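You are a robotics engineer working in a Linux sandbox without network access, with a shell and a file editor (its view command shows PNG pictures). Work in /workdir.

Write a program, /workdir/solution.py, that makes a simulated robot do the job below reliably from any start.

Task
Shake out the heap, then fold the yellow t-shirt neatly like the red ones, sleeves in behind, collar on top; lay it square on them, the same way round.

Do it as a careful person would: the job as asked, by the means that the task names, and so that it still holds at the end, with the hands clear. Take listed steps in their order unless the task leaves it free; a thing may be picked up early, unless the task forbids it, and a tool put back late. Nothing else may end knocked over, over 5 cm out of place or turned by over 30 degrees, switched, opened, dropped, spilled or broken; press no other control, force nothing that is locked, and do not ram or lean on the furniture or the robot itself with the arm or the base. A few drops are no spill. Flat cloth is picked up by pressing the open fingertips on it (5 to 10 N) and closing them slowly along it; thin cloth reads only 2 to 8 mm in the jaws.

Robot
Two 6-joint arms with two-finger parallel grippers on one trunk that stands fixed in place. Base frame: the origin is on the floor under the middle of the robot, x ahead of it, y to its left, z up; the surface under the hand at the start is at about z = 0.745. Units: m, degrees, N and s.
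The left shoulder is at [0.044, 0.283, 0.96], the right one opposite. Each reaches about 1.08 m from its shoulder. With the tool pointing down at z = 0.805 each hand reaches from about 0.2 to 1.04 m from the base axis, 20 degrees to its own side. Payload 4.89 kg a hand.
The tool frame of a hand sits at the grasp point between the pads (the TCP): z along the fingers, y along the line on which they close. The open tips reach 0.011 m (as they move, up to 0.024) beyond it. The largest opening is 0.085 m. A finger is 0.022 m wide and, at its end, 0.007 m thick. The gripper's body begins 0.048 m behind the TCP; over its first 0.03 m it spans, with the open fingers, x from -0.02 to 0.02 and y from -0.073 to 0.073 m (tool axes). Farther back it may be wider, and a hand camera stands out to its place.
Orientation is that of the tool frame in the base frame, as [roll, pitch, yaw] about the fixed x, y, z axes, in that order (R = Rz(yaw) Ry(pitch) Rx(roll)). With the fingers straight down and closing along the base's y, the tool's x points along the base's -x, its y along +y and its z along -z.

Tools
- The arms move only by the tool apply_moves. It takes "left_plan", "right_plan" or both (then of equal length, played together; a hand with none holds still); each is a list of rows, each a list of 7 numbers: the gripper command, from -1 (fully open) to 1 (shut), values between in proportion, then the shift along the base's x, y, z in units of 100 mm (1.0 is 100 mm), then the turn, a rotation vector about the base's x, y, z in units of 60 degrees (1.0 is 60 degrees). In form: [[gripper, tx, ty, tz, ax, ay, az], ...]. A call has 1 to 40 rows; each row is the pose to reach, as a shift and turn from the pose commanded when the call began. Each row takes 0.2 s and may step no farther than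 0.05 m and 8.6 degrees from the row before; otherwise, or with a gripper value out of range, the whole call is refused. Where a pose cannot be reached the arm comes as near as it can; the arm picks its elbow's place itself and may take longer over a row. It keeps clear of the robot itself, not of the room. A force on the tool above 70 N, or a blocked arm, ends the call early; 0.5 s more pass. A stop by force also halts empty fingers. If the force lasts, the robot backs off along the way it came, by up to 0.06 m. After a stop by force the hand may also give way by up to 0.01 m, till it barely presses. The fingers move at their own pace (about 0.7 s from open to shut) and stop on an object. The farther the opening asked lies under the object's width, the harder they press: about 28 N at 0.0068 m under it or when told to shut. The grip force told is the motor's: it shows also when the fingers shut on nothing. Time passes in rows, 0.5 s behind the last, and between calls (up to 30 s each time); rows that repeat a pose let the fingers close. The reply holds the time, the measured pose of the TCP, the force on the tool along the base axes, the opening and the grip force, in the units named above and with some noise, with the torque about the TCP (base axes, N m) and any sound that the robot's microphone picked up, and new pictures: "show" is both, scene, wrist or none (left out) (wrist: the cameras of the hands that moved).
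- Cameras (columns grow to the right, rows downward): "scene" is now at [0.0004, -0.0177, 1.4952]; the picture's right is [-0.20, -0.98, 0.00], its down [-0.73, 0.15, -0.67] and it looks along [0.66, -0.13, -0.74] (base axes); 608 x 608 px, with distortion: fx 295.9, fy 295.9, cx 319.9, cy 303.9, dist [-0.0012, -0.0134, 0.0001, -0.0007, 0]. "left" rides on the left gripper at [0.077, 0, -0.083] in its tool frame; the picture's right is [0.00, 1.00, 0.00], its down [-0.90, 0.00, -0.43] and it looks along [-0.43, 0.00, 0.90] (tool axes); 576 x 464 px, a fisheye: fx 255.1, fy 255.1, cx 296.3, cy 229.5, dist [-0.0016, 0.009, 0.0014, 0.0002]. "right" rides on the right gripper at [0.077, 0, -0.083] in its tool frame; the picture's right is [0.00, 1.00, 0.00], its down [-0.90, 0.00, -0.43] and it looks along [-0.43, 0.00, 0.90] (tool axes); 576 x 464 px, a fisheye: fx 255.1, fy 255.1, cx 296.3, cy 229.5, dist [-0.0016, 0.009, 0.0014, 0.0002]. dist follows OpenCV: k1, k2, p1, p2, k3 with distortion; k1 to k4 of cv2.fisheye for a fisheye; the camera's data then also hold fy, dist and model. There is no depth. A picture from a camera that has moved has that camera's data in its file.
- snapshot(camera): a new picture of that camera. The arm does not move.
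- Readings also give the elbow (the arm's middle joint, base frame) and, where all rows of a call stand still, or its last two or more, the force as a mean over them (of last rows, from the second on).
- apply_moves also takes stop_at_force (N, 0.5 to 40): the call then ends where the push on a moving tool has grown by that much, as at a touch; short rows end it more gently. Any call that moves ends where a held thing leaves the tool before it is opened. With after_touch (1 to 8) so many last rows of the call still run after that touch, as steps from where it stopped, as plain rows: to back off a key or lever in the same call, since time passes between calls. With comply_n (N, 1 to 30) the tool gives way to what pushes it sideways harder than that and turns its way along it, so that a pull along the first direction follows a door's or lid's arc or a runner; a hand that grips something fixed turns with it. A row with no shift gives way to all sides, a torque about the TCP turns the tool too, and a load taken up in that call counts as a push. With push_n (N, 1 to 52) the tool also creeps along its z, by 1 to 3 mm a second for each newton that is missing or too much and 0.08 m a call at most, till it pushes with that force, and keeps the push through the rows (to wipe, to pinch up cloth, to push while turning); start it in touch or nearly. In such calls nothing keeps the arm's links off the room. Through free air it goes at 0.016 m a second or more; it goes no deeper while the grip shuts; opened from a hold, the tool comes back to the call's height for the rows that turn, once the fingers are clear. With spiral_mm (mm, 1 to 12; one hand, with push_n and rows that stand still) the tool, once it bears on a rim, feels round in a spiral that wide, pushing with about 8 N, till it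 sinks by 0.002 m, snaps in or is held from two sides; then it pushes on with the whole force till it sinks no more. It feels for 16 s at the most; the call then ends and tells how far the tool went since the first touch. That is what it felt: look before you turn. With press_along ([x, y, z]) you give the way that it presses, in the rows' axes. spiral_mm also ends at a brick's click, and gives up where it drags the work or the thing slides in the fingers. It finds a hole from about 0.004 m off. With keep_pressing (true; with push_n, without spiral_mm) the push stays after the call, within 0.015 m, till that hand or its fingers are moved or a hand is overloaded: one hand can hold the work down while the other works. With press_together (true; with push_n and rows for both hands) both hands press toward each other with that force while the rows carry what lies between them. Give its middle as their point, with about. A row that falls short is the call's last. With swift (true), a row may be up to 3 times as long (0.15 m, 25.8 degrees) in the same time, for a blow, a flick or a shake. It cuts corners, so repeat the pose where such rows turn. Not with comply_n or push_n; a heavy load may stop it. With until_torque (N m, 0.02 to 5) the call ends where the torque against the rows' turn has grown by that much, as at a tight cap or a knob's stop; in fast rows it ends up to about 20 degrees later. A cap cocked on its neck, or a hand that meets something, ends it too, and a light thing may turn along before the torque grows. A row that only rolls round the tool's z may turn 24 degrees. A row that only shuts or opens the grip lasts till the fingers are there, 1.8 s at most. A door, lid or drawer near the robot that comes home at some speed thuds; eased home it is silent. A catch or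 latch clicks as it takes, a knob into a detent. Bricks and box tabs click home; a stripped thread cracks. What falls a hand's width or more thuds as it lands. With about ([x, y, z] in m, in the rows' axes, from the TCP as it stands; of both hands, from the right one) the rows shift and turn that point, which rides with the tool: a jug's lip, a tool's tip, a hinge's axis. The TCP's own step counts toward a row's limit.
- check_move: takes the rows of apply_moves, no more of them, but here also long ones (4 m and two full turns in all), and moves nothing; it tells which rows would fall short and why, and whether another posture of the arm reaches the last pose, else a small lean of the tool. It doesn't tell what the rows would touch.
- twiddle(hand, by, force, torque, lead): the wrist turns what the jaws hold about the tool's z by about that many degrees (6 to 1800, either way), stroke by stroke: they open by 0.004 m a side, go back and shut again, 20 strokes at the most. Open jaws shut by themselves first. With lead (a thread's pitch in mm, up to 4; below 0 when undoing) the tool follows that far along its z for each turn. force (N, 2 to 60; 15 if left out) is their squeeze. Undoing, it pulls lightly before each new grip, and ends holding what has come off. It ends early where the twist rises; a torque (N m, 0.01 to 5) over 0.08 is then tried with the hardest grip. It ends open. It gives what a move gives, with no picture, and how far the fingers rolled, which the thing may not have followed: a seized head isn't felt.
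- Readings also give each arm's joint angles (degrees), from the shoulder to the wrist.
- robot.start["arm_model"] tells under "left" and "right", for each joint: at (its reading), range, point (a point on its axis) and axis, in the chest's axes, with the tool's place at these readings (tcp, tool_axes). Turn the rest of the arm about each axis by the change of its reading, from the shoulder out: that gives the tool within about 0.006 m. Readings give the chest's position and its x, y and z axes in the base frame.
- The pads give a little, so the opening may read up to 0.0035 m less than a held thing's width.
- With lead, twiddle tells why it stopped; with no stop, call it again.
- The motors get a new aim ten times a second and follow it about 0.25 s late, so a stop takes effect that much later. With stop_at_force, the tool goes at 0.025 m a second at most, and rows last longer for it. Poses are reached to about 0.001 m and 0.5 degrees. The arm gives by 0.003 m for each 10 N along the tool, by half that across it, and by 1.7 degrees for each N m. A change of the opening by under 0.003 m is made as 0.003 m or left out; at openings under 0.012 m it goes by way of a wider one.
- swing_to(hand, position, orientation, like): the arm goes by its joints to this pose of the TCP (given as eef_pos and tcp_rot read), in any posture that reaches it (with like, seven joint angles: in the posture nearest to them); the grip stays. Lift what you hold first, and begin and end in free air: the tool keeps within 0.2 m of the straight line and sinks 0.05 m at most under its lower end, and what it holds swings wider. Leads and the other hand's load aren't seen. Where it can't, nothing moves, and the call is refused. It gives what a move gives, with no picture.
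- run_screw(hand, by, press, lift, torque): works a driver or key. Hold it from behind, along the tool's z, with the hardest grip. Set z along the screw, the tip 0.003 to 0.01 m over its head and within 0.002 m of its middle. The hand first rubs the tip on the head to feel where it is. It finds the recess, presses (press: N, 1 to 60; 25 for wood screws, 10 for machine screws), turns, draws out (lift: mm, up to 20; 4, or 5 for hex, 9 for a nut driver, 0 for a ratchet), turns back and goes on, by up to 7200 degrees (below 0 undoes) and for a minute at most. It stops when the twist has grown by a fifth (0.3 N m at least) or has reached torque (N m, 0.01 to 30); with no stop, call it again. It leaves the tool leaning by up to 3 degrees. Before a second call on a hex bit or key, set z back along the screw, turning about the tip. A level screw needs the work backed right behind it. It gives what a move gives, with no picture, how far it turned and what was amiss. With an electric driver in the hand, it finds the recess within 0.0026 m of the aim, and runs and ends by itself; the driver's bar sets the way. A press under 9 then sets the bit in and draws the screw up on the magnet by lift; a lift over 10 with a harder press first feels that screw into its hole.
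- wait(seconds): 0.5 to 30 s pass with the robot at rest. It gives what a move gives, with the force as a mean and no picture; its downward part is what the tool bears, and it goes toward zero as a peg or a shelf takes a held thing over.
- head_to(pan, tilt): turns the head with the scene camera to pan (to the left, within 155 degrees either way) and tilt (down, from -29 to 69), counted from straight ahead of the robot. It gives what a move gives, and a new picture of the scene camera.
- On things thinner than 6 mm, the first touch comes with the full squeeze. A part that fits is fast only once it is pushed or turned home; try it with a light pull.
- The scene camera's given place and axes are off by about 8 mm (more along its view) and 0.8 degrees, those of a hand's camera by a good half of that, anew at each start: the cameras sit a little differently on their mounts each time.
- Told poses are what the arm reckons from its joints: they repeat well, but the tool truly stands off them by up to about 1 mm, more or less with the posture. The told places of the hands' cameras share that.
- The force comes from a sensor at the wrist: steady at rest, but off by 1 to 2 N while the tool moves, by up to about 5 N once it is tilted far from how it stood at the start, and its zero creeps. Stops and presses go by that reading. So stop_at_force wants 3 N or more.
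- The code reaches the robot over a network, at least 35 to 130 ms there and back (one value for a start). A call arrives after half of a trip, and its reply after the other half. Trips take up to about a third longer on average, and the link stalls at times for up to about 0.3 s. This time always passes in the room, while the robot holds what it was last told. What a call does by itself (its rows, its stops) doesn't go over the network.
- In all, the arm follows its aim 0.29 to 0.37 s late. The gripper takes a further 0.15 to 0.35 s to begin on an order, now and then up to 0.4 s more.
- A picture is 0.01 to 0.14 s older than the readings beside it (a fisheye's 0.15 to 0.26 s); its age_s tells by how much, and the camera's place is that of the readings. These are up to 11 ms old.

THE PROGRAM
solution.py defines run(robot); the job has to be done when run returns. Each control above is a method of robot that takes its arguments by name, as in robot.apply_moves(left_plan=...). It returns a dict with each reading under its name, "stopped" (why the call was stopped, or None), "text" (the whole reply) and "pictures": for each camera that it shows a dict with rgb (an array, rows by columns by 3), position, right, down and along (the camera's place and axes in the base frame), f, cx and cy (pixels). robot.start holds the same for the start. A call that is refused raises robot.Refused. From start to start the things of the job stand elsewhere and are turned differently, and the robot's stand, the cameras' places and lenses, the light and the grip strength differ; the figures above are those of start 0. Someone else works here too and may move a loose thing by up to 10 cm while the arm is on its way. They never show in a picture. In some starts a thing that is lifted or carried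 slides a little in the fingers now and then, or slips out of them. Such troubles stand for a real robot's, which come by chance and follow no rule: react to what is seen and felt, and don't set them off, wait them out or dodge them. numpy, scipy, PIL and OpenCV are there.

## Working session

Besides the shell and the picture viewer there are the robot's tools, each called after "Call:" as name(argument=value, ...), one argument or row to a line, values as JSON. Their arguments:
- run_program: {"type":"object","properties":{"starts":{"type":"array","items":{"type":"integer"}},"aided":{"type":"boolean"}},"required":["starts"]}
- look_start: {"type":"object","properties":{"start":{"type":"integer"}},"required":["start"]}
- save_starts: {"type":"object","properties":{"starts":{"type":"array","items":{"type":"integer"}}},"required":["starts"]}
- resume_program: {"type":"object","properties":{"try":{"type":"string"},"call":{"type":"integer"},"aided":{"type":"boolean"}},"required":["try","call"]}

Start 0 reads:
clock: 0.0
left_eef_pos: [0.6339, 0.217, 1.1019]
left_tcp_rot: [-180.0, 0.0, 180.0]
left_wrist_force: [0.0, 0.0, 0.0]
left_torque: [0.0, 0.0, 0.0]
left_gripper_width: 0.0851
left_gripper_force: 0.0
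left_joint angles: [6.8, 14.0, 0.0, 80.1, 94.1, 90.0, 6.8]
left_elbow: [0.1608, 0.4009, 1.372]
right_eef_pos: [0.5243, -0.1979, 1.1083]
right_tcp_rot: [179.9, -0.1, -180.0]
right_wrist_force: [0.0, 0.0, 0.0]
right_torque: [0.0, 0.0, 0.0]
right_gripper_width: 0.0851
right_gripper_force: 0.0
right_joint angles: [10.4, 0.9, 0.0, 94.2, 95.0, 89.9, 10.4]
right_elbow: [0.0651, -0.412, 1.3852]
chest position: [-0.0001, -0.0, 0.96]
chest axes: [[1.0, 0.0, 0.0], [0.0, 1.0, 0.0], [0.0, 0.0, 1.0]]
head pan, tilt: [-11.5, 47.7]
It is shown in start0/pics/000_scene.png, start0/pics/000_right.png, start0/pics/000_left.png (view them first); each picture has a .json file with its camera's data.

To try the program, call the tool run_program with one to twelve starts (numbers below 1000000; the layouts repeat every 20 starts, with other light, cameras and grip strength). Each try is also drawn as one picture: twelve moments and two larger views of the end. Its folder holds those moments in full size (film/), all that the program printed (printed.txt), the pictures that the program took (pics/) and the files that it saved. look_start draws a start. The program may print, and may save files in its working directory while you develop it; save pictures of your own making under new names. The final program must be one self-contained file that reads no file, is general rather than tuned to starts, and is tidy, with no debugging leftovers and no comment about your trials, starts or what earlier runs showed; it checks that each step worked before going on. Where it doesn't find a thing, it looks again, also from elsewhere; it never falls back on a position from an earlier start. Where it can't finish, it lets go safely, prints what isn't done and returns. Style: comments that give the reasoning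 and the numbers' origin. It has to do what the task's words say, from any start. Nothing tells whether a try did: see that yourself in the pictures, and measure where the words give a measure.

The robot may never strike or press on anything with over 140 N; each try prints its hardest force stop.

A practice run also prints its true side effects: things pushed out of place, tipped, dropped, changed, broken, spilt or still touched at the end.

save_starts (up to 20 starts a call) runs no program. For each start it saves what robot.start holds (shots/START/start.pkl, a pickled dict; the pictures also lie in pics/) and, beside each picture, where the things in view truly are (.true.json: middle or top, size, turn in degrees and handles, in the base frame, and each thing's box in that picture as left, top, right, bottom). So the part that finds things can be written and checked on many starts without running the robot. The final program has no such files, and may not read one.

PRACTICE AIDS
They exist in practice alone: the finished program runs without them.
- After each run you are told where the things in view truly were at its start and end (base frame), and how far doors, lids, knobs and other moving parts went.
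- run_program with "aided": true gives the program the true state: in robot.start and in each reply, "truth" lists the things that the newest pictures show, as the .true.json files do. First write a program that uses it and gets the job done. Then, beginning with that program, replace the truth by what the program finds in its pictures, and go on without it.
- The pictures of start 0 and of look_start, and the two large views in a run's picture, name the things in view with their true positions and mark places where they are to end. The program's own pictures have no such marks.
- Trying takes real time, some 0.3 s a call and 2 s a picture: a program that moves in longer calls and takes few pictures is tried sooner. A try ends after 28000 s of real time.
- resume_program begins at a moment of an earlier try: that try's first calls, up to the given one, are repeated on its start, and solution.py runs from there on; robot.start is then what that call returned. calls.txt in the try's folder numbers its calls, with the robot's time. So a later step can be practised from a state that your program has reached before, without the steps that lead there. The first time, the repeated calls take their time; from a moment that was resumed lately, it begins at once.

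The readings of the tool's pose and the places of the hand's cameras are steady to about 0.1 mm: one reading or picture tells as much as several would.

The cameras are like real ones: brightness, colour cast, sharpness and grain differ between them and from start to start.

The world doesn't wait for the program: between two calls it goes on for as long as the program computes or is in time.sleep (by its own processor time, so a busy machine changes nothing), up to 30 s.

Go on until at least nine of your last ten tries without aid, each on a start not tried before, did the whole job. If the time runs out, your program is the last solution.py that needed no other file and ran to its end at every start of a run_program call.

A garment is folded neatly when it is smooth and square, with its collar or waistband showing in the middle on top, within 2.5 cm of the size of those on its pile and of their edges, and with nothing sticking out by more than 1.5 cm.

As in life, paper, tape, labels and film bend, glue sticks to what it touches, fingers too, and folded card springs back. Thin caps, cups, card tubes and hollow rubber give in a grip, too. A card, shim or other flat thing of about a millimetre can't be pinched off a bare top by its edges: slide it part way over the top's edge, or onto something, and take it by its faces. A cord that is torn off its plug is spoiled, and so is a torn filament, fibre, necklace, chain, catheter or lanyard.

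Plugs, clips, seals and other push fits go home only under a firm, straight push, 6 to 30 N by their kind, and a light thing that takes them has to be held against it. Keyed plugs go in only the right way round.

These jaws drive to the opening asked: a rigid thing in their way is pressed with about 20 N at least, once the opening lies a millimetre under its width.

```bash
cd /workdir; ls -laR . | head -50; cat start0/pics/*.json; nproc; free -g; python3 -c "import cv2, scipy, numpy; print(cv2.__version__, scipy.__version__, numpy.__version__)"; pip list 2>/dev/null
```

```text
.:
total 16
drwxr-xr-x  4 agent agent 4096 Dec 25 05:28 .
drwxr-xr-x 22 root  root  4096 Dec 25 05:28 ..
drwxr-xr-x  2 agent agent 4096 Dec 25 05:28 pics
drwxr-xr-x  3 agent agent 4096 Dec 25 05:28 start0

./pics:
total 8
drwxr-xr-x 2 agent agent 4096 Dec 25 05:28 .
drwxr-xr-x 4 agent agent 4096 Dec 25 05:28 ..

./start0:
total 12
drwxr-xr-x 3 agent agent 4096 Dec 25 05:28 .
drwxr-xr-x 4 agent agent 4096 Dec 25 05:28 ..
drwxr-xr-x 2 agent agent 4096 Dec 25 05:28 pics

./start0/pics:
total 1148
drwxr-xr-x 2 agent agent   4096 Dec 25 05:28 .
drwxr-xr-x 3 agent agent   4096 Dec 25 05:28 ..
-rw-r--r-- 1 agent agent    272 Jan  1  1970 000_left.json
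-rw-r--r-- 1 agent agent 340165 Jan  1  1970 000_left.png
-rw-r--r-- 1 agent agent    271 Jan  1  1970 000_right.json
-rw-r--r-- 1 agent agent 317148 Jan  1  1970 000_right.png
-rw-r--r-- 1 agent agent    279 Jan  1  1970 000_scene.json
-rw-r--r-- 1 agent agent 490949 Jan  1  1970 000_scene.png
{"position": [0.5568, 0.2162, 1.1851], "right": [0.0006, 1.0, -0.0004], "down": [0.9028, -0.0003, 0.4301], "along": [0.4301, -0.0006, -0.9028], "f": 255.1, "cx": 296.3, "cy": 229.5, "fy": 255.1, "dist": [-0.0016, 0.009, 0.0014, 0.0002], "model": "fisheye", "age_s": 0.246}{"position": [0.4473, -0.1991, 1.1919], "right": [0.0002, 1.0, 0.0009], "down": [0.9032, -0.0006, 0.4292], "along": [0.4292, 0.0007, -0.9032], "f": 255.1, "cx": 296.3, "cy": 229.5, "fy": 255.1, "dist": [-0.0016, 0.009, 0.0014, 0.0002], "model": "fisheye", "age_s": 0.253}{"position": [0.0004, -0.0177, 1.4952], "right": [-0.1999, -0.9798, 0.0], "down": [-0.7252, 0.148, -0.6724], "along": [0.6589, -0.1344, -0.7402], "f": 295.9, "cx": 319.9, "cy": 303.9, "fy": 295.9, "dist": [-0.0012, -0.0134, 0.0001, -0.0007, 0], "model": "radial", "age_s": 0.028}2
               total        used        free      shared  buff/cache   available
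Mem:               3           0           3           0           0           3
Swap:              0           0           0
4.12.0 1.16.1 2.3.5
```

View /workdir/start0/pics/000_scene.png

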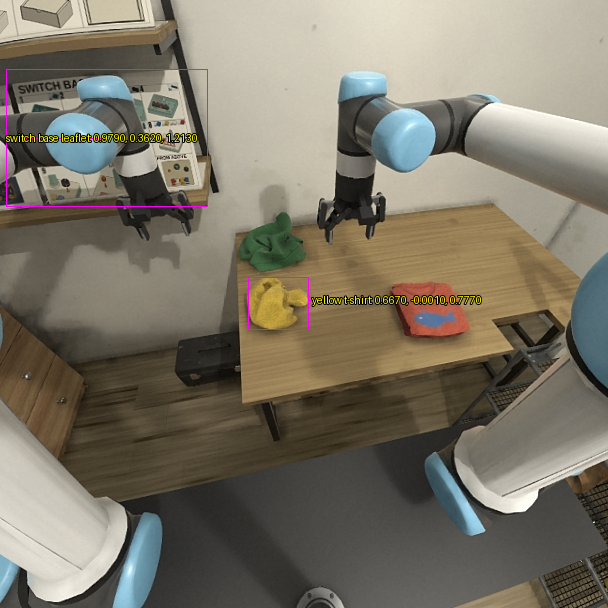

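View /workdir/start0/pics/000_right.png

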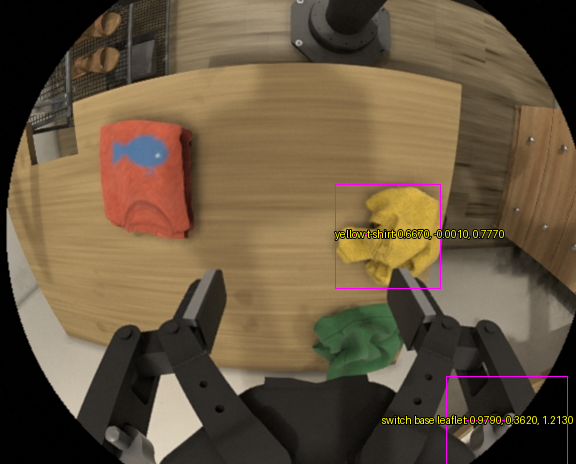

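View /workdir/start0/pics/000_left.png

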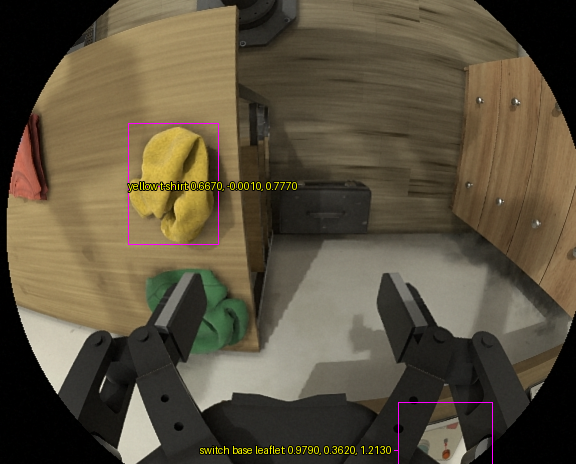

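Call:
save_starts(
  starts=[0,1,2,3,4,5,6,7,8,9,10,11,12,13,14,15,16,17,18,19],
)

```text
shots/0: start.pkl, pics/000_scene.true.json, pics/000_right.true.json, pics/000_left.true.json
shots/1: start.pkl, pics/000_scene.true.json, pics/000_right.true.json, pics/000_left.true.json
shots/2: start.pkl, pics/000_scene.true.json, pics/000_right.true.json, pics/000_left.true.json
shots/3: start.pkl, pics/000_scene.true.json, pics/000_right.true.json, pics/000_left.true.json
shots/4: start.pkl, pics/000_scene.true.json, pics/000_right.true.json, pics/000_left.true.json
shots/5: start.pkl, pics/000_scene.true.json, pics/000_right.true.json, pics/000_left.true.json
shots/6: start.pkl, pics/000_scene.true.json, pics/000_right.true.json, pics/000_left.true.json
shots/7: start.pkl, pics/000_scene.true.json, pics/000_right.true.json, pics/000_left.true.json
shots/8: start.pkl, pics/000_scene.true.json, pics/000_right.true.json, pics/000_left.true.json
shots/9: start.pkl, pics/000_scene.true.json, pics/000_right.true.json, pics/000_left.true.json
shots/10: start.pkl, pics/000_scene.true.json, pics/000_right.true.json, pics/000_left.true.json
shots/11: start.pkl, pics/000_scene.true.json, pics/000_right.true.json, pics/000_left.true.json
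shots/12: start.pkl, pics/000_scene.true.json, pics/000_right.true.json, pics/000_left.true.json
shots/13: start.pkl, pics/000_scene.true.json, pics/000_right.true.json, pics/000_left.true.json
shots/14: start.pkl, pics/000_scene.true.json, pics/000_right.true.json, pics/000_left.true.json
shots/15: start.pkl, pics/000_scene.true.json, pics/000_right.true.json, pics/000_left.true.json
shots/16: start.pkl, pics/000_scene.true.json, pics/000_right.true.json, pics/000_left.true.json
shots/17: start.pkl, pics/000_scene.true.json, pics/000_right.true.json, pics/000_left.true.json
shots/18: start.pkl, pics/000_scene.true.json, pics/000_right.true.json, pics/000_left.true.json
shots/19: start.pkl, pics/000_scene.true.json, pics/000_right.true.json, pics/000_left.true.json
```

```bash
cd /workdir; ls shots/0 shots/0/pics; cat shots/0/pics/*.true.json; echo; python3 -c "
import pickle, json
s=pickle.load(open('shots/0/start.pkl','rb'))
for k,v in s.items():
    if k!='pictures': print(k, ':', v)
print({k:{a:(b if a!='rgb' else b.shape) for a,b in v.items()} for k,v in s['pictures'].items()})
for i in range(20):
    s=pickle.load(open(f'shots/{i}/start.pkl','rb'))
    print(i, s['left_eef_pos'], s['right_eef_pos'], s['head pan, tilt'], s['chest position'], s['pictures']['scene']['position'], s['pictures']['scene']['f'])
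    print('   ', json.load(open(f'shots/{i}/pics/000_scene.true.json')))
"
mkdir -p v; python3 -c "
from PIL import Image, ImageDraw
for g in range(0,20,6):
    M=Image.new('RGB',(608*3,608*2))
    for j,i in enumerate(range(g,min(g+6,20))):
        im=Image.open(f'shots/{i}/pics/000_scene.png').convert('RGB'); ImageDraw.Draw(im).text((5,5),str(i),fill=(255,0,0),font_size=30)
        M.paste(im,(608*(j%3),608*(j//3)))
    M.save(f'v/m{g}.jpg',quality=90)
"
```

```text
shots/0:
pics
start.pkl

shots/0/pics:
000_left.json
000_left.png
000_left.true.json
000_right.json
000_right.png
000_right.true.json
000_scene.json
000_scene.png
000_scene.true.json
{"time_s": 0.0, "things": [{"name": "yellow t-shirt", "centre": [0.667, -0.001, 0.777], "corners": [[0.565, 0.004, 0.765], [0.705, -0.121, 0.75], [0.791, 0.006, 0.755], [0.605, 0.076, 0.789]], "top_z": 0.837, "own_corners": [[0.635, 0.05, 0.746], [0.692, 0.011, 0.746], [0.681, -0.107, 0.748], [0.639, -0.036, 0.746]], "lies_open": 0.18, "neck": [0.639, -0.023, 0.804], "box": [128, 123, 218, 244]}, {"name": "switch base leaflet", "centre": [0.979, 0.362, 1.213], "size": [0.42, 0.193, 0.265], "yaw": -90.0, "tilt": 0, "foot_top_z": [1.08, 1.345], "box": [398, 402, 492, 496]}]}{"time_s": 0.0, "things": [{"name": "yellow t-shirt", "centre": [0.667, -0.001, 0.777], "corners": [[0.565, 0.004, 0.765], [0.705, -0.121, 0.75], [0.791, 0.006, 0.755], [0.605, 0.076, 0.789]], "top_z": 0.837, "own_corners": [[0.635, 0.05, 0.746], [0.692, 0.011, 0.746], [0.681, -0.107, 0.748], [0.639, -0.036, 0.746]], "lies_open": 0.18, "neck": [0.639, -0.023, 0.804], "box": [335, 184, 440, 288]}, {"name": "switch base leaflet", "centre": [0.979, 0.362, 1.213], "size": [0.42, 0.193, 0.265], "yaw": -90.0, "tilt": 0, "foot_top_z": [1.08, 1.345], "box": [446, 376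, 567, 468]}]}{"time_s": 0.0, "things": [{"name": "yellow t-shirt", "centre": [0.667, -0.001, 0.777], "corners": [[0.565, 0.004, 0.765], [0.705, -0.121, 0.75], [0.791, 0.006, 0.755], [0.605, 0.076, 0.789]], "top_z": 0.837, "own_corners": [[0.635, 0.05, 0.746], [0.692, 0.011, 0.746], [0.681, -0.107, 0.748], [0.639, -0.036, 0.746]], "lies_open": 0.18, "neck": [0.639, -0.023, 0.804], "box": [248, 277, 308, 329]}, {"name": "switch base leaflet", "centre": [0.979, 0.362, 1.213], "size": [0.42, 0.193, 0.265], "yaw": -90.0, "tilt": 0, "foot_top_z": [1.08, 1.345], "box": [6, 69, 207, 206]}]}
stopped : None
text : clock: 0.0
left_eef_pos: [0.6339, 0.217, 1.1019]
left_tcp_rot: [-180.0, 0.0, 180.0]
left_wrist_force: [0.0, 0.0, 0.0]
left_torque: [0.0, 0.0, 0.0]
left_gripper_width: 0.0851
left_gripper_force: 0.0
left_joint angles: [6.8, 14.0, 0.0, 80.1, 94.1, 90.0, 6.8]
left_elbow: [0.1608, 0.4009, 1.372]
right_eef_pos: [0.5243, -0.1979, 1.1083]
right_tcp_rot: [179.9, -0.1, -180.0]
right_wrist_force: [0.0, 0.0, 0.0]
right_torque: [0.0, 0.0, 0.0]
right_gripper_width: 0.0851
right_gripper_force: 0.0
right_joint angles: [10.4, 0.9, 0.0, 94.2, 95.0, 89.9, 10.4]
right_elbow: [0.0651, -0.412, 1.3852]
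chest position: [-0.0001, -0.0, 0.96]
chest axes: [[1.0, 0.0, 0.0], [0.0, 1.0, 0.0], [0.0, 0.0, 1.0]]
head pan, tilt: [-11.5, 47.7]
clock : 0.0
left_eef_pos : [0.6339, 0.217, 1.1019]
left_tcp_rot : [-180.0, 0.0, 180.0]
left_wrist_force : [0.0, 0.0, 0.0]
left_torque : [0.0, 0.0, 0.0]
left_gripper_width : 0.0851
left_gripper_force : 0.0
left_joint angles : [6.8, 14.0, 0.0, 80.1, 94.1, 90.0, 6.8]
left_elbow : [0.1608, 0.4009, 1.372]
right_eef_pos : [0.5243, -0.1979, 1.1083]
right_tcp_rot : [179.9, -0.1, -180.0]
right_wrist_force : [0.0, 0.0, 0.0]
right_torque : [0.0, 0.0, 0.0]
right_gripper_width : 0.0851
right_gripper_force : 0.0
right_joint angles : [10.4, 0.9, 0.0, 94.2, 95.0, 89.9, 10.4]
right_elbow : [0.0651, -0.412, 1.3852]
chest position : [-0.0001, -0.0, 0.96]
chest axes : [[1.0, 0.0, 0.0], [0.0, 1.0, 0.0], [0.0, 0.0, 1.0]]
head pan, tilt : [-11.5, 47.7]
arm_model : {'left': {'at': [6.76, 14.02, 0.0, 80.1, 94.1, 89.99, 6.77], 'range': [[-170.0, 170.0], [-95.0, 112.0], [0.0, 0.0], [2.0, 164.0], [-66.0, 273.0], [-170.0, 170.0], [-175.0, 175.0]], 'point': [[0.06, 0.42, 0.0], [0.0438, 0.283, 0.0], [0.0438, 0.283, 0.0], [0.1614, 0.4009, 0.4123], [0.5497, 0.3549, 0.3842], [0.5348, 0.2288, 0.3842], [0.634, 0.217, 0.2841]], 'axis': [[0.0, 0.0, -1.0], [0.1177, 0.993, 0.0], [0.0, 0.0, 0.0], [0.1177, 0.993, 0.0], [-0.1177, -0.993, 0.0], [0.9931, -0.1177, -0.0003], [0.0003, 0.0001, 1.0]], 'slides': [False, False, False, False, False, False, False], 'tcp': [0.634, 0.217, 0.1421], 'tool_axes': [[-1.0, -0.0001, 0.0003], [-0.0001, 1.0, -0.0001], [-0.0003, -0.0001, -1.0]]}, 'right': {'at': [10.43, 0.86, 0.0, 94.21, 95.02, 89.93, 10.4], 'range': [[-170.0, 170.0], [-95.0, 112.0], [0.0, 0.0], [2.0, 164.0], [-66.0, 273.0], [-170.0, 170.0], [-175.0, 175.0]], 'point': [[0.06, -0.42, 0.0],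 [0.035, -0.2843, 0.0], [0.035, -0.2843, 0.0], [0.065, -0.412, 0.425], [0.449, -0.3413, 0.3903], [0.426, -0.2164, 0.3903], [0.5243, -0.1982, 0.2903]], 'axis': [[0.0, 0.0, 1.0], [-0.181, 0.9835, 0.0], [0.0, 0.0, 0.0], [-0.181, 0.9835, 0.0], [0.181, -0.9835, 0.0], [-0.9835, -0.181, 0.0008], [-0.001, 0.0011, -1.0]], 'slides': [False, False, False, False, False, False, False], 'tcp': [0.5241, -0.198, 0.1482], 'tool_axes': [[-1.0, -0.0005, 0.001], [-0.0005, 1.0, 0.0011], [-0.001, 0.0011, -1.0]]}}
{'scene': {'position': array([ 4.0000e-04, -1.7700e-02,  1.4952e+00]), 'right': array([-0.1999, -0.9798,  0.    ]), 'down': array([-0.7252,  0.148 , -0.6724]), 'along': array([ 0.6589, -0.1344, -0.7402]), 'f': 295.9, 'cx': 319.9, 'cy': 303.9, 'fy': 295.9, 'dist': array([-0.0012, -0.0134,  0.0001, -0.0007,  0.    ]), 'model': 'radial', 'age_s': 0.028, 'rgb': (608, 608, 3)}, 'right': {'position': array([ 0.4473, -0.1991,  1.1919]), 'right': array([2.e-04, 1.e+00, 9.e-04]), 'down': array([ 9.032e-01, -6.000e-04,  4.292e-01]), 'along': array([ 4.292e-01,  7.000e-04, -9.032e-01]), 'f': 255.1, 'cx': 296.3, 'cy': 229.5, 'fy': 255.1, 'dist': array([-0.0016,  0.009 ,  0.0014,  0.0002]), 'model': 'fisheye', 'age_s': 0.253, 'rgb': (464, 576, 3)}, 'left': {'position': array([0.5568, 0.2162, 1.1851]), 'right': array([ 6.e-04,  1.e+00, -4.e-04]), 'down': array([ 9.028e-01, -3.000e-04,  4.301e-01]), 'along': array([ 4.301e-01, -6.000e-04, -9.028e-01]), 'f': 255.1, 'cx': 296.3, 'cy': 229.5, 'fy': 255.1, 'dist': array([-0.0016,  0.009 ,  0.0014,  0.0002]), 'model': 'fisheye', 'age_s': 0.246, 'rgb': (464, 576, 3)}}
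0 [0.6339, 0.217, 1.1019] [0.5243, -0.1979, 1.1083] [-11.5, 47.7] [-0.0001, -0.0, 0.96] [ 4.0000e-04 -1.7700e-02  1.4952e+00] 295.9
    {'time_s': 0.0, 'things': [{'name': 'yellow t-shirt', 'centre': [0.667, -0.001, 0.777], 'corners': [[0.565, 0.004, 0.765], [0.705, -0.121, 0.75], [0.791, 0.006, 0.755], [0.605, 0.076, 0.789]], 'top_z': 0.837, 'own_corners': [[0.635, 0.05, 0.746], [0.692, 0.011, 0.746], [0.681, -0.107, 0.748], [0.639, -0.036, 0.746]], 'lies_open': 0.18, 'neck': [0.639, -0.023, 0.804], 'box': [248, 277, 308, 329]}, {'name': 'switch base leaflet', 'centre': [0.979, 0.362, 1.213], 'size': [0.42, 0.193, 0.265], 'yaw': -90.0, 'tilt': 0, 'foot_top_z': [1.08, 1.345], 'box': [6, 69, 207, 206]}]}
1 [0.6853, 0.3662, 1.0438] [0.5466, -0.1212, 1.1078] [1.5, 39.4] [-0.0002, 0.0001, 0.9601] [0.0075 0.0025 1.5106] 323.3
    {'time_s': 0.0, 'things': [{'name': 'yellow t-shirt', 'centre': [0.79, 0.119, 0.777], 'corners': [[0.691, 0.143, 0.765], [0.805, -0.006, 0.75], [0.913, 0.102, 0.755], [0.755, 0.206, 0.792]], 'top_z': 0.837, 'own_corners': [[0.768, 0.175, 0.746], [0.817, 0.126, 0.746], [0.784, 0.012, 0.749], [0.756, 0.09, 0.746]], 'lies_open': 0.18, 'neck': [0.758, 0.103, 0.804], 'box': [266, 304, 332, 356]}, {'name': 'switch base leaflet', 'centre': [1.079, 0.462, 1.213], 'size': [0.42, 0.193, 0.265], 'yaw': -90.0, 'tilt': 0, 'foot_top_z': [1.08, 1.345], 'box': [122, 115, 266, 218]}]}
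2 [0.6575, 0.2191, 1.0646] [0.5092, -0.2335, 1.0985] [-6.4, 43.0] [0.0001, 0.0001, 0.96] [ 0.0039 -0.0101  1.5047] 325.5
    {'time_s': 0.0, 'things': [{'name': 'yellow t-shirt', 'centre': [0.743, -0.103, 0.777], 'corners': [[0.641, -0.094, 0.765], [0.776, -0.223, 0.75], [0.866, -0.1, 0.755], [0.694, -0.022, 0.792]], 'top_z': 0.837, 'own_corners': [[0.712, -0.05, 0.746], [0.768, -0.091, 0.746], [0.753, -0.209, 0.749], [0.713, -0.137, 0.746]], 'lies_open': 0.18, 'neck': [0.713, -0.123, 0.804], 'box': [292, 284, 354, 338]}, {'name': 'switch base leaflet', 'centre': [1.029, 0.312, 1.213], 'size': [0.42, 0.193, 0.265], 'yaw': -90.0, 'tilt': 0, 'foot_top_z': [1.08, 1.345], 'box': [66, 79, 245, 204]}]}
3 [0.5699, 0.2239, 1.0102] [0.5112, -0.2297, 1.077] [-10.9, 46.9] [-0.0001, 0.0, 0.9601] [-7.0000e-04 -1.6500e-02  1.4987e+00] 322.1
    {'time_s': 0.0, 'things': [{'name': 'yellow t-shirt', 'centre': [0.736, -0.114, 0.777], 'corners': [[0.634, -0.123, 0.765], [0.791, -0.226, 0.75], [0.857, -0.089, 0.755], [0.663, -0.046, 0.789]], 'top_z': 0.837, 'own_corners': [[0.697, -0.067, 0.746], [0.759, -0.098, 0.746], [0.765, -0.216, 0.749], [0.713, -0.152, 0.746]], 'lies_open': 0.18, 'neck': [0.711, -0.139, 0.804], 'box': [281, 260, 341, 311]}]}
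4 [0.5777, 0.1933, 1.0608] [0.6151, -0.285, 1.0495] [-10.9, 51.3] [-0.0001, -0.0002, 0.96] [-0.0051 -0.0156  1.4922] 316.1
    {'time_s': 0.0, 'things': [{'name': 'yellow t-shirt', 'centre': [0.601, -0.05, 0.777], 'corners': [[0.509, -0.006, 0.765], [0.59, -0.175, 0.75], [0.718, -0.091, 0.755], [0.572, 0.045, 0.789]], 'top_z': 0.837, 'own_corners': [[0.591, 0.01, 0.746], [0.628, -0.048, 0.746], [0.574, -0.153, 0.748], [0.561, -0.072, 0.746]], 'lies_open': 0.18, 'neck': [0.566, -0.059, 0.804], 'box': [262, 273, 336, 336]}, {'name': 'switch base leaflet', 'centre': [0.879, 0.362, 1.213], 'size': [0.42, 0.193, 0.265], 'yaw': -90.0, 'tilt': 0, 'foot_top_z': [1.08, 1.345], 'box': [-19, 33, 199, 204]}, {'name': 'folded red t-shirt', 'centre': [0.479, -0.57, 0.776], 'size': [0.215, 0.244, 0.021], 'yaw': -114.0, 'tilt': 0, 'foot_top_z': [0.766, 0.786], 'box': [440, 276, 519, 344]}, {'name': 'folded red t-shirt', 'centre': [0.489, -0.566, 0.755], 'size': [0.215, 0.244, 0.021], 'yaw': -117.0, 'tilt': 0, 'foot_top_z': [0.743, 0.767], 'box': [437, 278, 511, 347]}]}
5 [0.5736, 0.3186, 1.0242] [0.5836, -0.1836, 1.1149] [9.0, 55.8] [-0.0002, -0.0001, 0.96] [-0.0098  0.0121  1.486 ] 341.4
    {'time_s': 0.0, 'things': [{'name': 'yellow t-shirt', 'centre': [0.602, 0.034, 0.777], 'corners': [[0.501, 0.051, 0.765], [0.627, -0.088, 0.75], [0.725, 0.028, 0.755], [0.547, 0.118, 0.789]], 'top_z': 0.837, 'own_corners': [[0.575, 0.089, 0.746], [0.627, 0.044, 0.746], [0.605, -0.072, 0.748], [0.57, 0.003, 0.746]], 'lies_open': 0.18, 'neck': [0.571, 0.016, 0.804], 'box': [311, 237, 390, 306]}, {'name': 'switch base leaflet', 'centre': [0.929, 0.412, 1.213], 'size': [0.42, 0.193, 0.265], 'yaw': -90.0, 'tilt': 0, 'foot_top_z': [1.08, 1.345], 'box': [111, -28, 308, 106]}, {'name': 'folded red t-shirt',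 'centre': [0.551, -0.432, 0.776], 'size': [0.215, 0.244, 0.021], 'yaw': -72.0, 'tilt': 0, 'foot_top_z': [0.766, 0.786], 'box': [475, 269, 589, 352]}, {'name': 'folded red t-shirt', 'centre': [0.56, -0.419, 0.755], 'size': [0.215, 0.244, 0.021], 'yaw': -74.0, 'tilt': 0, 'foot_top_z': [0.743, 0.767], 'box': [469, 279, 577, 353]}]}
6 [0.5145, 0.222, 1.0635] [0.5238, -0.1987, 1.0667] [0.0, 45.5] [0.0001, 0.0, 0.9599] [ 0.0022 -0.      1.5008] 335.9
    {'time_s': 0.0, 'things': [{'name': 'yellow t-shirt', 'centre': [0.724, 0.041, 0.777], 'corners': [[0.635, 0.093, 0.765], [0.703, -0.082, 0.75], [0.837, -0.009, 0.755], [0.703, 0.139, 0.789]], 'top_z': 0.837, 'own_corners': [[0.718, 0.102, 0.746], [0.751, 0.041, 0.746], [0.688, -0.059, 0.748], [0.682, 0.023, 0.746]], 'lies_open': 0.18, 'neck': [0.688, 0.035, 0.804], 'box': [270, 275, 347, 333]}, {'name': 'folded red t-shirt', 'centre': [0.67, -0.473, 0.776], 'size': [0.215, 0.244, 0.021], 'yaw': -77.0, 'tilt': 0, 'foot_top_z': [0.766, 0.786], 'box': [437, 287, 538, 352]}, {'name': 'folded red t-shirt', 'centre': [0.68, -0.46, 0.755], 'size': [0.215, 0.244, 0.021], 'yaw': -79.0, 'tilt': 0, 'foot_top_z': [0.743, 0.767], 'box': [433, 297, 530, 354]}]}
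7 [0.6535, 0.3707, 1.0161] [0.5483, -0.1165, 1.0437] [7.4, 46.5] [-0.0, 0.0001, 0.96] [6.0000e-04 1.1300e-02 1.4994e+00] 325.8
    {'time_s': 0.0, 'things': [{'name': 'yellow t-shirt', 'centre': [0.665, 0.096, 0.777], 'corners': [[0.564, 0.114, 0.765], [0.687, -0.028, 0.75], [0.789, 0.086, 0.755], [0.613, 0.18, 0.789]], 'top_z': 0.837, 'own_corners': [[0.64, 0.151, 0.746], [0.691, 0.105, 0.746], [0.665, -0.011, 0.749], [0.632, 0.065, 0.746]], 'lies_open': 0.18, 'neck': [0.634, 0.078, 0.804], 'box': [293, 280, 365, 340]}, {'name': 'switch base leaflet', 'centre': [0.979, 0.462, 1.213], 'size': [0.42, 0.193, 0.265], 'yaw': -90.0, 'tilt': 0, 'foot_top_z': [1.08, 1.345], 'box': [131, 48, 292, 176]}, {'name': 'folded red t-shirt', 'centre': [0.611, -0.389, 0.776], 'size': [0.215, 0.244, 0.021], 'yaw': -60.0, 'tilt': 0, 'foot_top_z': [0.766, 0.786], 'box': [443, 305, 554, 382]}, {'name': 'folded red t-shirt', 'centre': [0.617, -0.381, 0.755], 'size': [0.215, 0.244, 0.021], 'yaw': -63.0, 'tilt': 0, 'foot_top_z': [0.743, 0.767], 'box': [439, 321, 531, 384]}]}
8 [0.5016, 0.2509, 1.0164] [0.5483, -0.1162, 1.1046] [12.4, 51.3] [-0.0, -0.0, 0.96] [-0.0056  0.0177  1.4923] 308.4
    {'time_s': 0.0, 'things': [{'name': 'yellow t-shirt', 'centre': [0.538, 0.04, 0.777], 'corners': [[0.437, 0.06, 0.765], [0.558, -0.084, 0.75], [0.661, 0.029, 0.755], [0.498, 0.125, 0.792]], 'top_z': 0.837, 'own_corners': [[0.513, 0.096, 0.746], [0.563, 0.048, 0.746], [0.536, -0.067, 0.749], [0.504, 0.009, 0.746]], 'lies_open': 0.18, 'neck': [0.506, 0.023, 0.804], 'box': [319, 282, 395, 348]}, {'name': 'switch base leaflet', 'centre': [0.829, 0.412, 1.213], 'size': [0.42, 0.193, 0.265], 'yaw': -90.0, 'tilt': 0, 'foot_top_z': [1.08, 1.345], 'box': [152, 15, 328, 171]}]}
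9 [0.473, 0.0302, 1.1076] [0.4535, -0.4425, 1.021] [-18.4, 43.8] [-0.0, -0.0001, 0.9601] [-7.0000e-04 -2.8300e-02  1.5034e+00] 284.7
    {'time_s': 0.0, 'things': [{'name': 'yellow t-shirt', 'centre': [0.771, -0.343, 0.777], 'corners': [[0.686, -0.285, 0.765], [0.742, -0.465, 0.75], [0.881, -0.401, 0.755], [0.757, -0.244, 0.789]], 'top_z': 0.837, 'own_corners': [[0.77, -0.282, 0.746], [0.799, -0.345, 0.746], [0.729, -0.441, 0.749], [0.729, -0.358, 0.746]], 'lies_open': 0.18, 'neck': [0.735, -0.347, 0.804], 'box': [311, 271, 367, 316]}]}
10 [0.3905, 0.4481, 1.0937] [0.4747, -0.0128, 1.1165] [19.7, 47.2] [0.0001, 0.0, 0.9599] [-0.0044  0.0292  1.4982] 289.2
    {'time_s': 0.0, 'things': [{'name': 'yellow t-shirt', 'centre': [0.61, 0.264, 0.777], 'corners': [[0.516, 0.306, 0.765], [0.602, 0.139, 0.75], [0.727, 0.227, 0.755], [0.578, 0.359, 0.789]], 'top_z': 0.837, 'own_corners': [[0.597, 0.324, 0.746], [0.637, 0.267, 0.746], [0.585, 0.16, 0.749], [0.57, 0.242, 0.746]], 'lies_open': 0.18, 'neck': [0.575, 0.254, 0.804], 'box': [286, 285, 355, 338]}, {'name': 'folded red t-shirt', 'centre': [0.428, -0.213, 0.776], 'size': [0.215, 0.244, 0.021], 'yaw': -104.0, 'tilt': 0, 'foot_top_z': [0.766, 0.786], 'box': [419, 359, 519, 469]}, {'name': 'folded red t-shirt', 'centre': [0.438, -0.214, 0.755], 'size': [0.215, 0.244, 0.021], 'yaw': -107.0, 'tilt': 0, 'foot_top_z': [0.743, 0.767], 'box': [414, 361, 489, 468]}]}
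11 [0.5121, 0.319, 1.0603] [0.6518, -0.2591, 1.0896] [-14.9, 39.6] [-0.0001, -0.0, 0.96] [ 0.0042 -0.024   1.5102] 286.5
    {'time_s': 0.0, 'things': [{'name': 'yellow t-shirt', 'centre': [0.69, 0.034, 0.777], 'corners': [[0.588, 0.022, 0.765], [0.747, -0.077, 0.75], [0.81, 0.062, 0.755], [0.626, 0.103, 0.792]], 'top_z': 0.837, 'own_corners': [[0.649, 0.079, 0.746], [0.712, 0.05, 0.746], [0.722, -0.068, 0.749], [0.668, -0.006, 0.746]], 'lies_open': 0.18, 'neck': [0.665, 0.008, 0.804], 'box': [223, 324, 284, 375]}, {'name': 'folded red t-shirt', 'centre': [0.59, -0.472, 0.776], 'size': [0.215, 0.244, 0.021], 'yaw': -81.0, 'tilt': 0, 'foot_top_z': [0.766, 0.786], 'box': [362, 316, 444, 373]}, {'name': 'folded red t-shirt', 'centre': [0.602, -0.461, 0.755], 'size': [0.215, 0.244, 0.021], 'yaw': -84.0, 'tilt': 0, 'foot_top_z': [0.743, 0.767], 'box': [359, 329, 439, 375]}]}
12 [0.5954, 0.1958, 1.0409] [0.5129, -0.2265, 1.0288] [-19.8, 52.1] [0.0001, 0.0001, 0.96] [-0.0093 -0.0276  1.491 ] 320.8
    {'time_s': 0.0, 'things': [{'name': 'yellow t-shirt', 'centre': [0.541, -0.096, 0.777], 'corners': [[0.438, -0.088, 0.765], [0.575, -0.216, 0.75], [0.664, -0.092, 0.755], [0.479, -0.017, 0.789]], 'top_z': 0.837, 'own_corners': [[0.509, -0.044, 0.746], [0.565, -0.084, 0.746], [0.552, -0.202, 0.748], [0.511, -0.13, 0.746]], 'lies_open': 0.18, 'neck': [0.511, -0.117, 0.804], 'box': [248, 280, 320, 345]}, {'name': 'switch base leaflet', 'centre': [0.829, 0.312, 1.213], 'size': [0.42, 0.193, 0.265], 'yaw': -90.0, 'tilt': 0, 'foot_top_z': [1.08, 1.345], 'box': [-17, 28, 160, 228]}, {'name': 'green shorts', 'centre': [0.851, -0.086, 0.776], 'corners': [[0.711, -0.013, 0.751], [0.753, -0.195, 0.747], [0.966, -0.157, 0.812], [0.918, 0.031, 0.766]], 'top_z': 0.855, 'own_corners': [[0.888, -0.117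, 0.746], [0.925, -0.02, 0.747], [0.734, -0.02, 0.747], [0.809, -0.139, 0.747]], 'lies_open': 0.22, 'neck': [0.75, -0.172, 0.746], 'box': [211, 203, 294, 282]}]}
13 [0.5202, 0.2088, 1.0992] [0.5772, -0.2904, 1.0728] [-16.2, 45.1] [0.0001, -0.0001, 0.9599] [-9.0000e-04 -2.4700e-02  1.5015e+00] 333.3
    {'time_s': 0.0, 'things': [{'name': 'yellow t-shirt', 'centre': [0.551, -0.036, 0.777], 'corners': [[0.448, -0.041, 0.765], [0.601, -0.151, 0.75], [0.673, -0.016, 0.755], [0.48, 0.034, 0.788]], 'top_z': 0.837, 'own_corners': [[0.513, 0.012, 0.746], [0.574, -0.021, 0.746], [0.576, -0.14, 0.748], [0.526, -0.074, 0.746]], 'lies_open': 0.18, 'neck': [0.524, -0.06, 0.804], 'box': [229, 316, 303, 384]}, {'name': 'switch base leaflet', 'centre': [0.879, 0.362, 1.213], 'size': [0.42, 0.193, 0.265], 'yaw': -90.0, 'tilt': 0, 'foot_top_z': [1.08, 1.345], 'box': [-15, 65, 159, 234]}, {'name': 'folded red t-shirt', 'centre': [0.426, -0.532, 0.776], 'size': [0.215, 0.244, 0.021], 'yaw': -98.0, 'tilt': 0, 'foot_top_z': [0.766, 0.786], 'box': [403, 312, 501, 383]}, {'name': 'folded red t-shirt', 'centre': [0.436, -0.536, 0.755], 'size': [0.215, 0.244, 0.021], 'yaw': -101.0, 'tilt': 0, 'foot_top_z': [0.743, 0.767], 'box': [400, 319, 494, 385]}]}
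14 [0.5098, 0.3515, 1.0742] [0.5595, -0.0321, 1.0745] [14.8, 49.9] [-0.0, -0.0, 0.96] [-0.005   0.0215  1.4942] 299.0
    {'time_s': 0.0, 'things': [{'name': 'yellow t-shirt', 'centre': [0.683, 0.228, 0.777], 'corners': [[0.584, 0.255, 0.765], [0.694, 0.103, 0.75], [0.805, 0.208, 0.755], [0.638, 0.317, 0.789]], 'top_z': 0.837, 'own_corners': [[0.662, 0.285, 0.746], [0.709, 0.234, 0.746], [0.674, 0.121, 0.748], [0.647, 0.2, 0.746]], 'lies_open': 0.18, 'neck': [0.65, 0.213, 0.804], 'box': [283, 254, 351, 306]}]}
15 [0.6296, 0.2897, 1.083] [0.5601, -0.2138, 1.0597] [-5.9, 46.0] [-0.0001, -0.0001, 0.9601] [ 1.3000e-03 -9.0000e-03  1.5002e+00] 300.5
    {'time_s': 0.0, 'things': [{'name': 'yellow t-shirt', 'centre': [0.744, -0.054, 0.777], 'corners': [[0.641, -0.054, 0.765], [0.787, -0.171, 0.75], [0.866, -0.041, 0.755], [0.677, 0.02, 0.789]], 'top_z': 0.837, 'own_corners': [[0.708, -0.004, 0.746], [0.767, -0.041, 0.746], [0.763, -0.159, 0.749], [0.717, -0.091, 0.746]], 'lies_open': 0.18, 'neck': [0.716, -0.077, 0.804], 'box': [288, 267, 344, 316]}, {'name': 'switch base leaflet', 'centre': [1.079, 0.312, 1.213], 'size': [0.42, 0.193, 0.265], 'yaw': -90.0, 'tilt': 0, 'foot_top_z': [1.08, 1.345], 'box': [97, 67, 258, 183]}]}
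16 [0.4982, 0.2552, 1.0288] [0.5446, -0.1336, 1.0241] [4.1, 45.1] [0.0, 0.0001, 0.96] [0.0024 0.0063 1.5015] 288.6
    {'time_s': 0.0, 'things': [{'name': 'yellow t-shirt', 'centre': [0.75, 0.051, 0.777], 'corners': [[0.661, 0.001, 0.765], [0.846, -0.029, 0.75], [0.851, 0.124, 0.755], [0.656, 0.083, 0.789]], 'top_z': 0.837, 'own_corners': [[0.695, 0.077, 0.746], [0.764, 0.075, 0.746], [0.819, -0.03, 0.749], [0.745, 0.006, 0.746]], 'lies_open': 0.18, 'neck': [0.738, 0.018, 0.804], 'box': [301, 278, 353, 322]}, {'name': 'switch base leaflet', 'centre': [0.648, 0.524, 1.213], 'size': [0.42, 0.193, 0.265], 'yaw': -45.0, 'tilt': 0, 'foot_top_z': [1.08, 1.345], 'box': [-22, 105, 238, 285]}]}
17 [0.6046, 0.2143, 1.0629] [0.509, -0.3526, 1.0811] [-9.4, 42.2] [0.0, 0.0001, 0.96] [ 0.004  -0.0149  1.506 ] 289.9
    {'time_s': 0.0, 'things': [{'name': 'yellow t-shirt', 'centre': [0.747, -0.134, 0.777], 'corners': [[0.655, -0.088, 0.765], [0.733, -0.259, 0.75], [0.862, -0.178, 0.755], [0.72, -0.038, 0.789]], 'top_z': 0.837, 'own_corners': [[0.738, -0.074, 0.746], [0.774, -0.133, 0.746], [0.717, -0.237, 0.748], [0.706, -0.155, 0.746]], 'lies_open': 0.18, 'neck': [0.712, -0.142, 0.804], 'box': [295, 290, 355, 339]}, {'name': 'switch base leaflet', 'centre': [1.029, 0.262, 1.213], 'size': [0.42, 0.193, 0.265], 'yaw': -90.0, 'tilt': 0, 'foot_top_z': [1.08, 1.345], 'box': [102, 112, 259, 218]}, {'name': 'folded red t-shirt', 'centre': [0.639, -0.628, 0.776], 'size': [0.215, 0.244, 0.021], 'yaw': -92.0, 'tilt': 0, 'foot_top_z': [0.766, 0.786], 'box': [426, 299, 507, 348]}, {'name': 'folded red t-shirt', 'centre': [0.648, -0.627, 0.755], 'size': [0.215, 0.244, 0.021], 'yaw': -94.0, 'tilt': 0, 'foot_top_z': [0.743, 0.767], 'box': [423, 305, 501, 351]}]}
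18 [0.4718, 0.3027, 1.057] [0.584, -0.1727, 1.0526] [-0.6, 47.5] [-0.0, -0.0001, 0.9599] [ 3.0000e-04 -9.0000e-04  1.4977e+00] 303.2
    {'time_s': 0.0, 'things': [{'name': 'yellow t-shirt', 'centre': [0.739, 0.029, 0.777], 'corners': [[0.666, -0.043, 0.765], [0.852, -0.024, 0.75], [0.817, 0.125, 0.755], [0.639, 0.034, 0.789]], 'top_z': 0.837, 'own_corners': [[0.679, 0.039, 0.746], [0.746, 0.055, 0.746], [0.826, -0.032, 0.749], [0.745, -0.016, 0.746]], 'lies_open': 0.18, 'neck': [0.735, -0.007, 0.804], 'box': [283, 266, 339, 309]}, {'name': 'switch base leaflet', 'centre': [0.648, 0.524, 1.213], 'size': [0.42, 0.193, 0.265], 'yaw': -45.0, 'tilt': 0, 'foot_top_z': [1.08, 1.345], 'box': [-22, 77, 201, 290]}]}
19 [0.5247, 0.1977, 1.1139] [0.5141, -0.2225, 1.1045] [-12.2, 41.7] [0.0001, 0.0001, 0.9601] [ 0.0036 -0.0194  1.5068] 310.5
    {'time_s': 0.0, 'things': [{'name': 'yellow t-shirt', 'centre': [0.741, 0.004, 0.777], 'corners': [[0.645, 0.041, 0.765], [0.739, -0.121, 0.75], [0.86, -0.028, 0.755], [0.705, 0.097, 0.789]], 'top_z': 0.837, 'own_corners': [[0.726, 0.063, 0.746], [0.768, 0.008, 0.746], [0.721, -0.101, 0.749], [0.703, -0.02, 0.746]], 'lies_open': 0.18, 'neck': [0.706, -0.008, 0.804], 'box': [233, 298, 301, 354]}]}
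```

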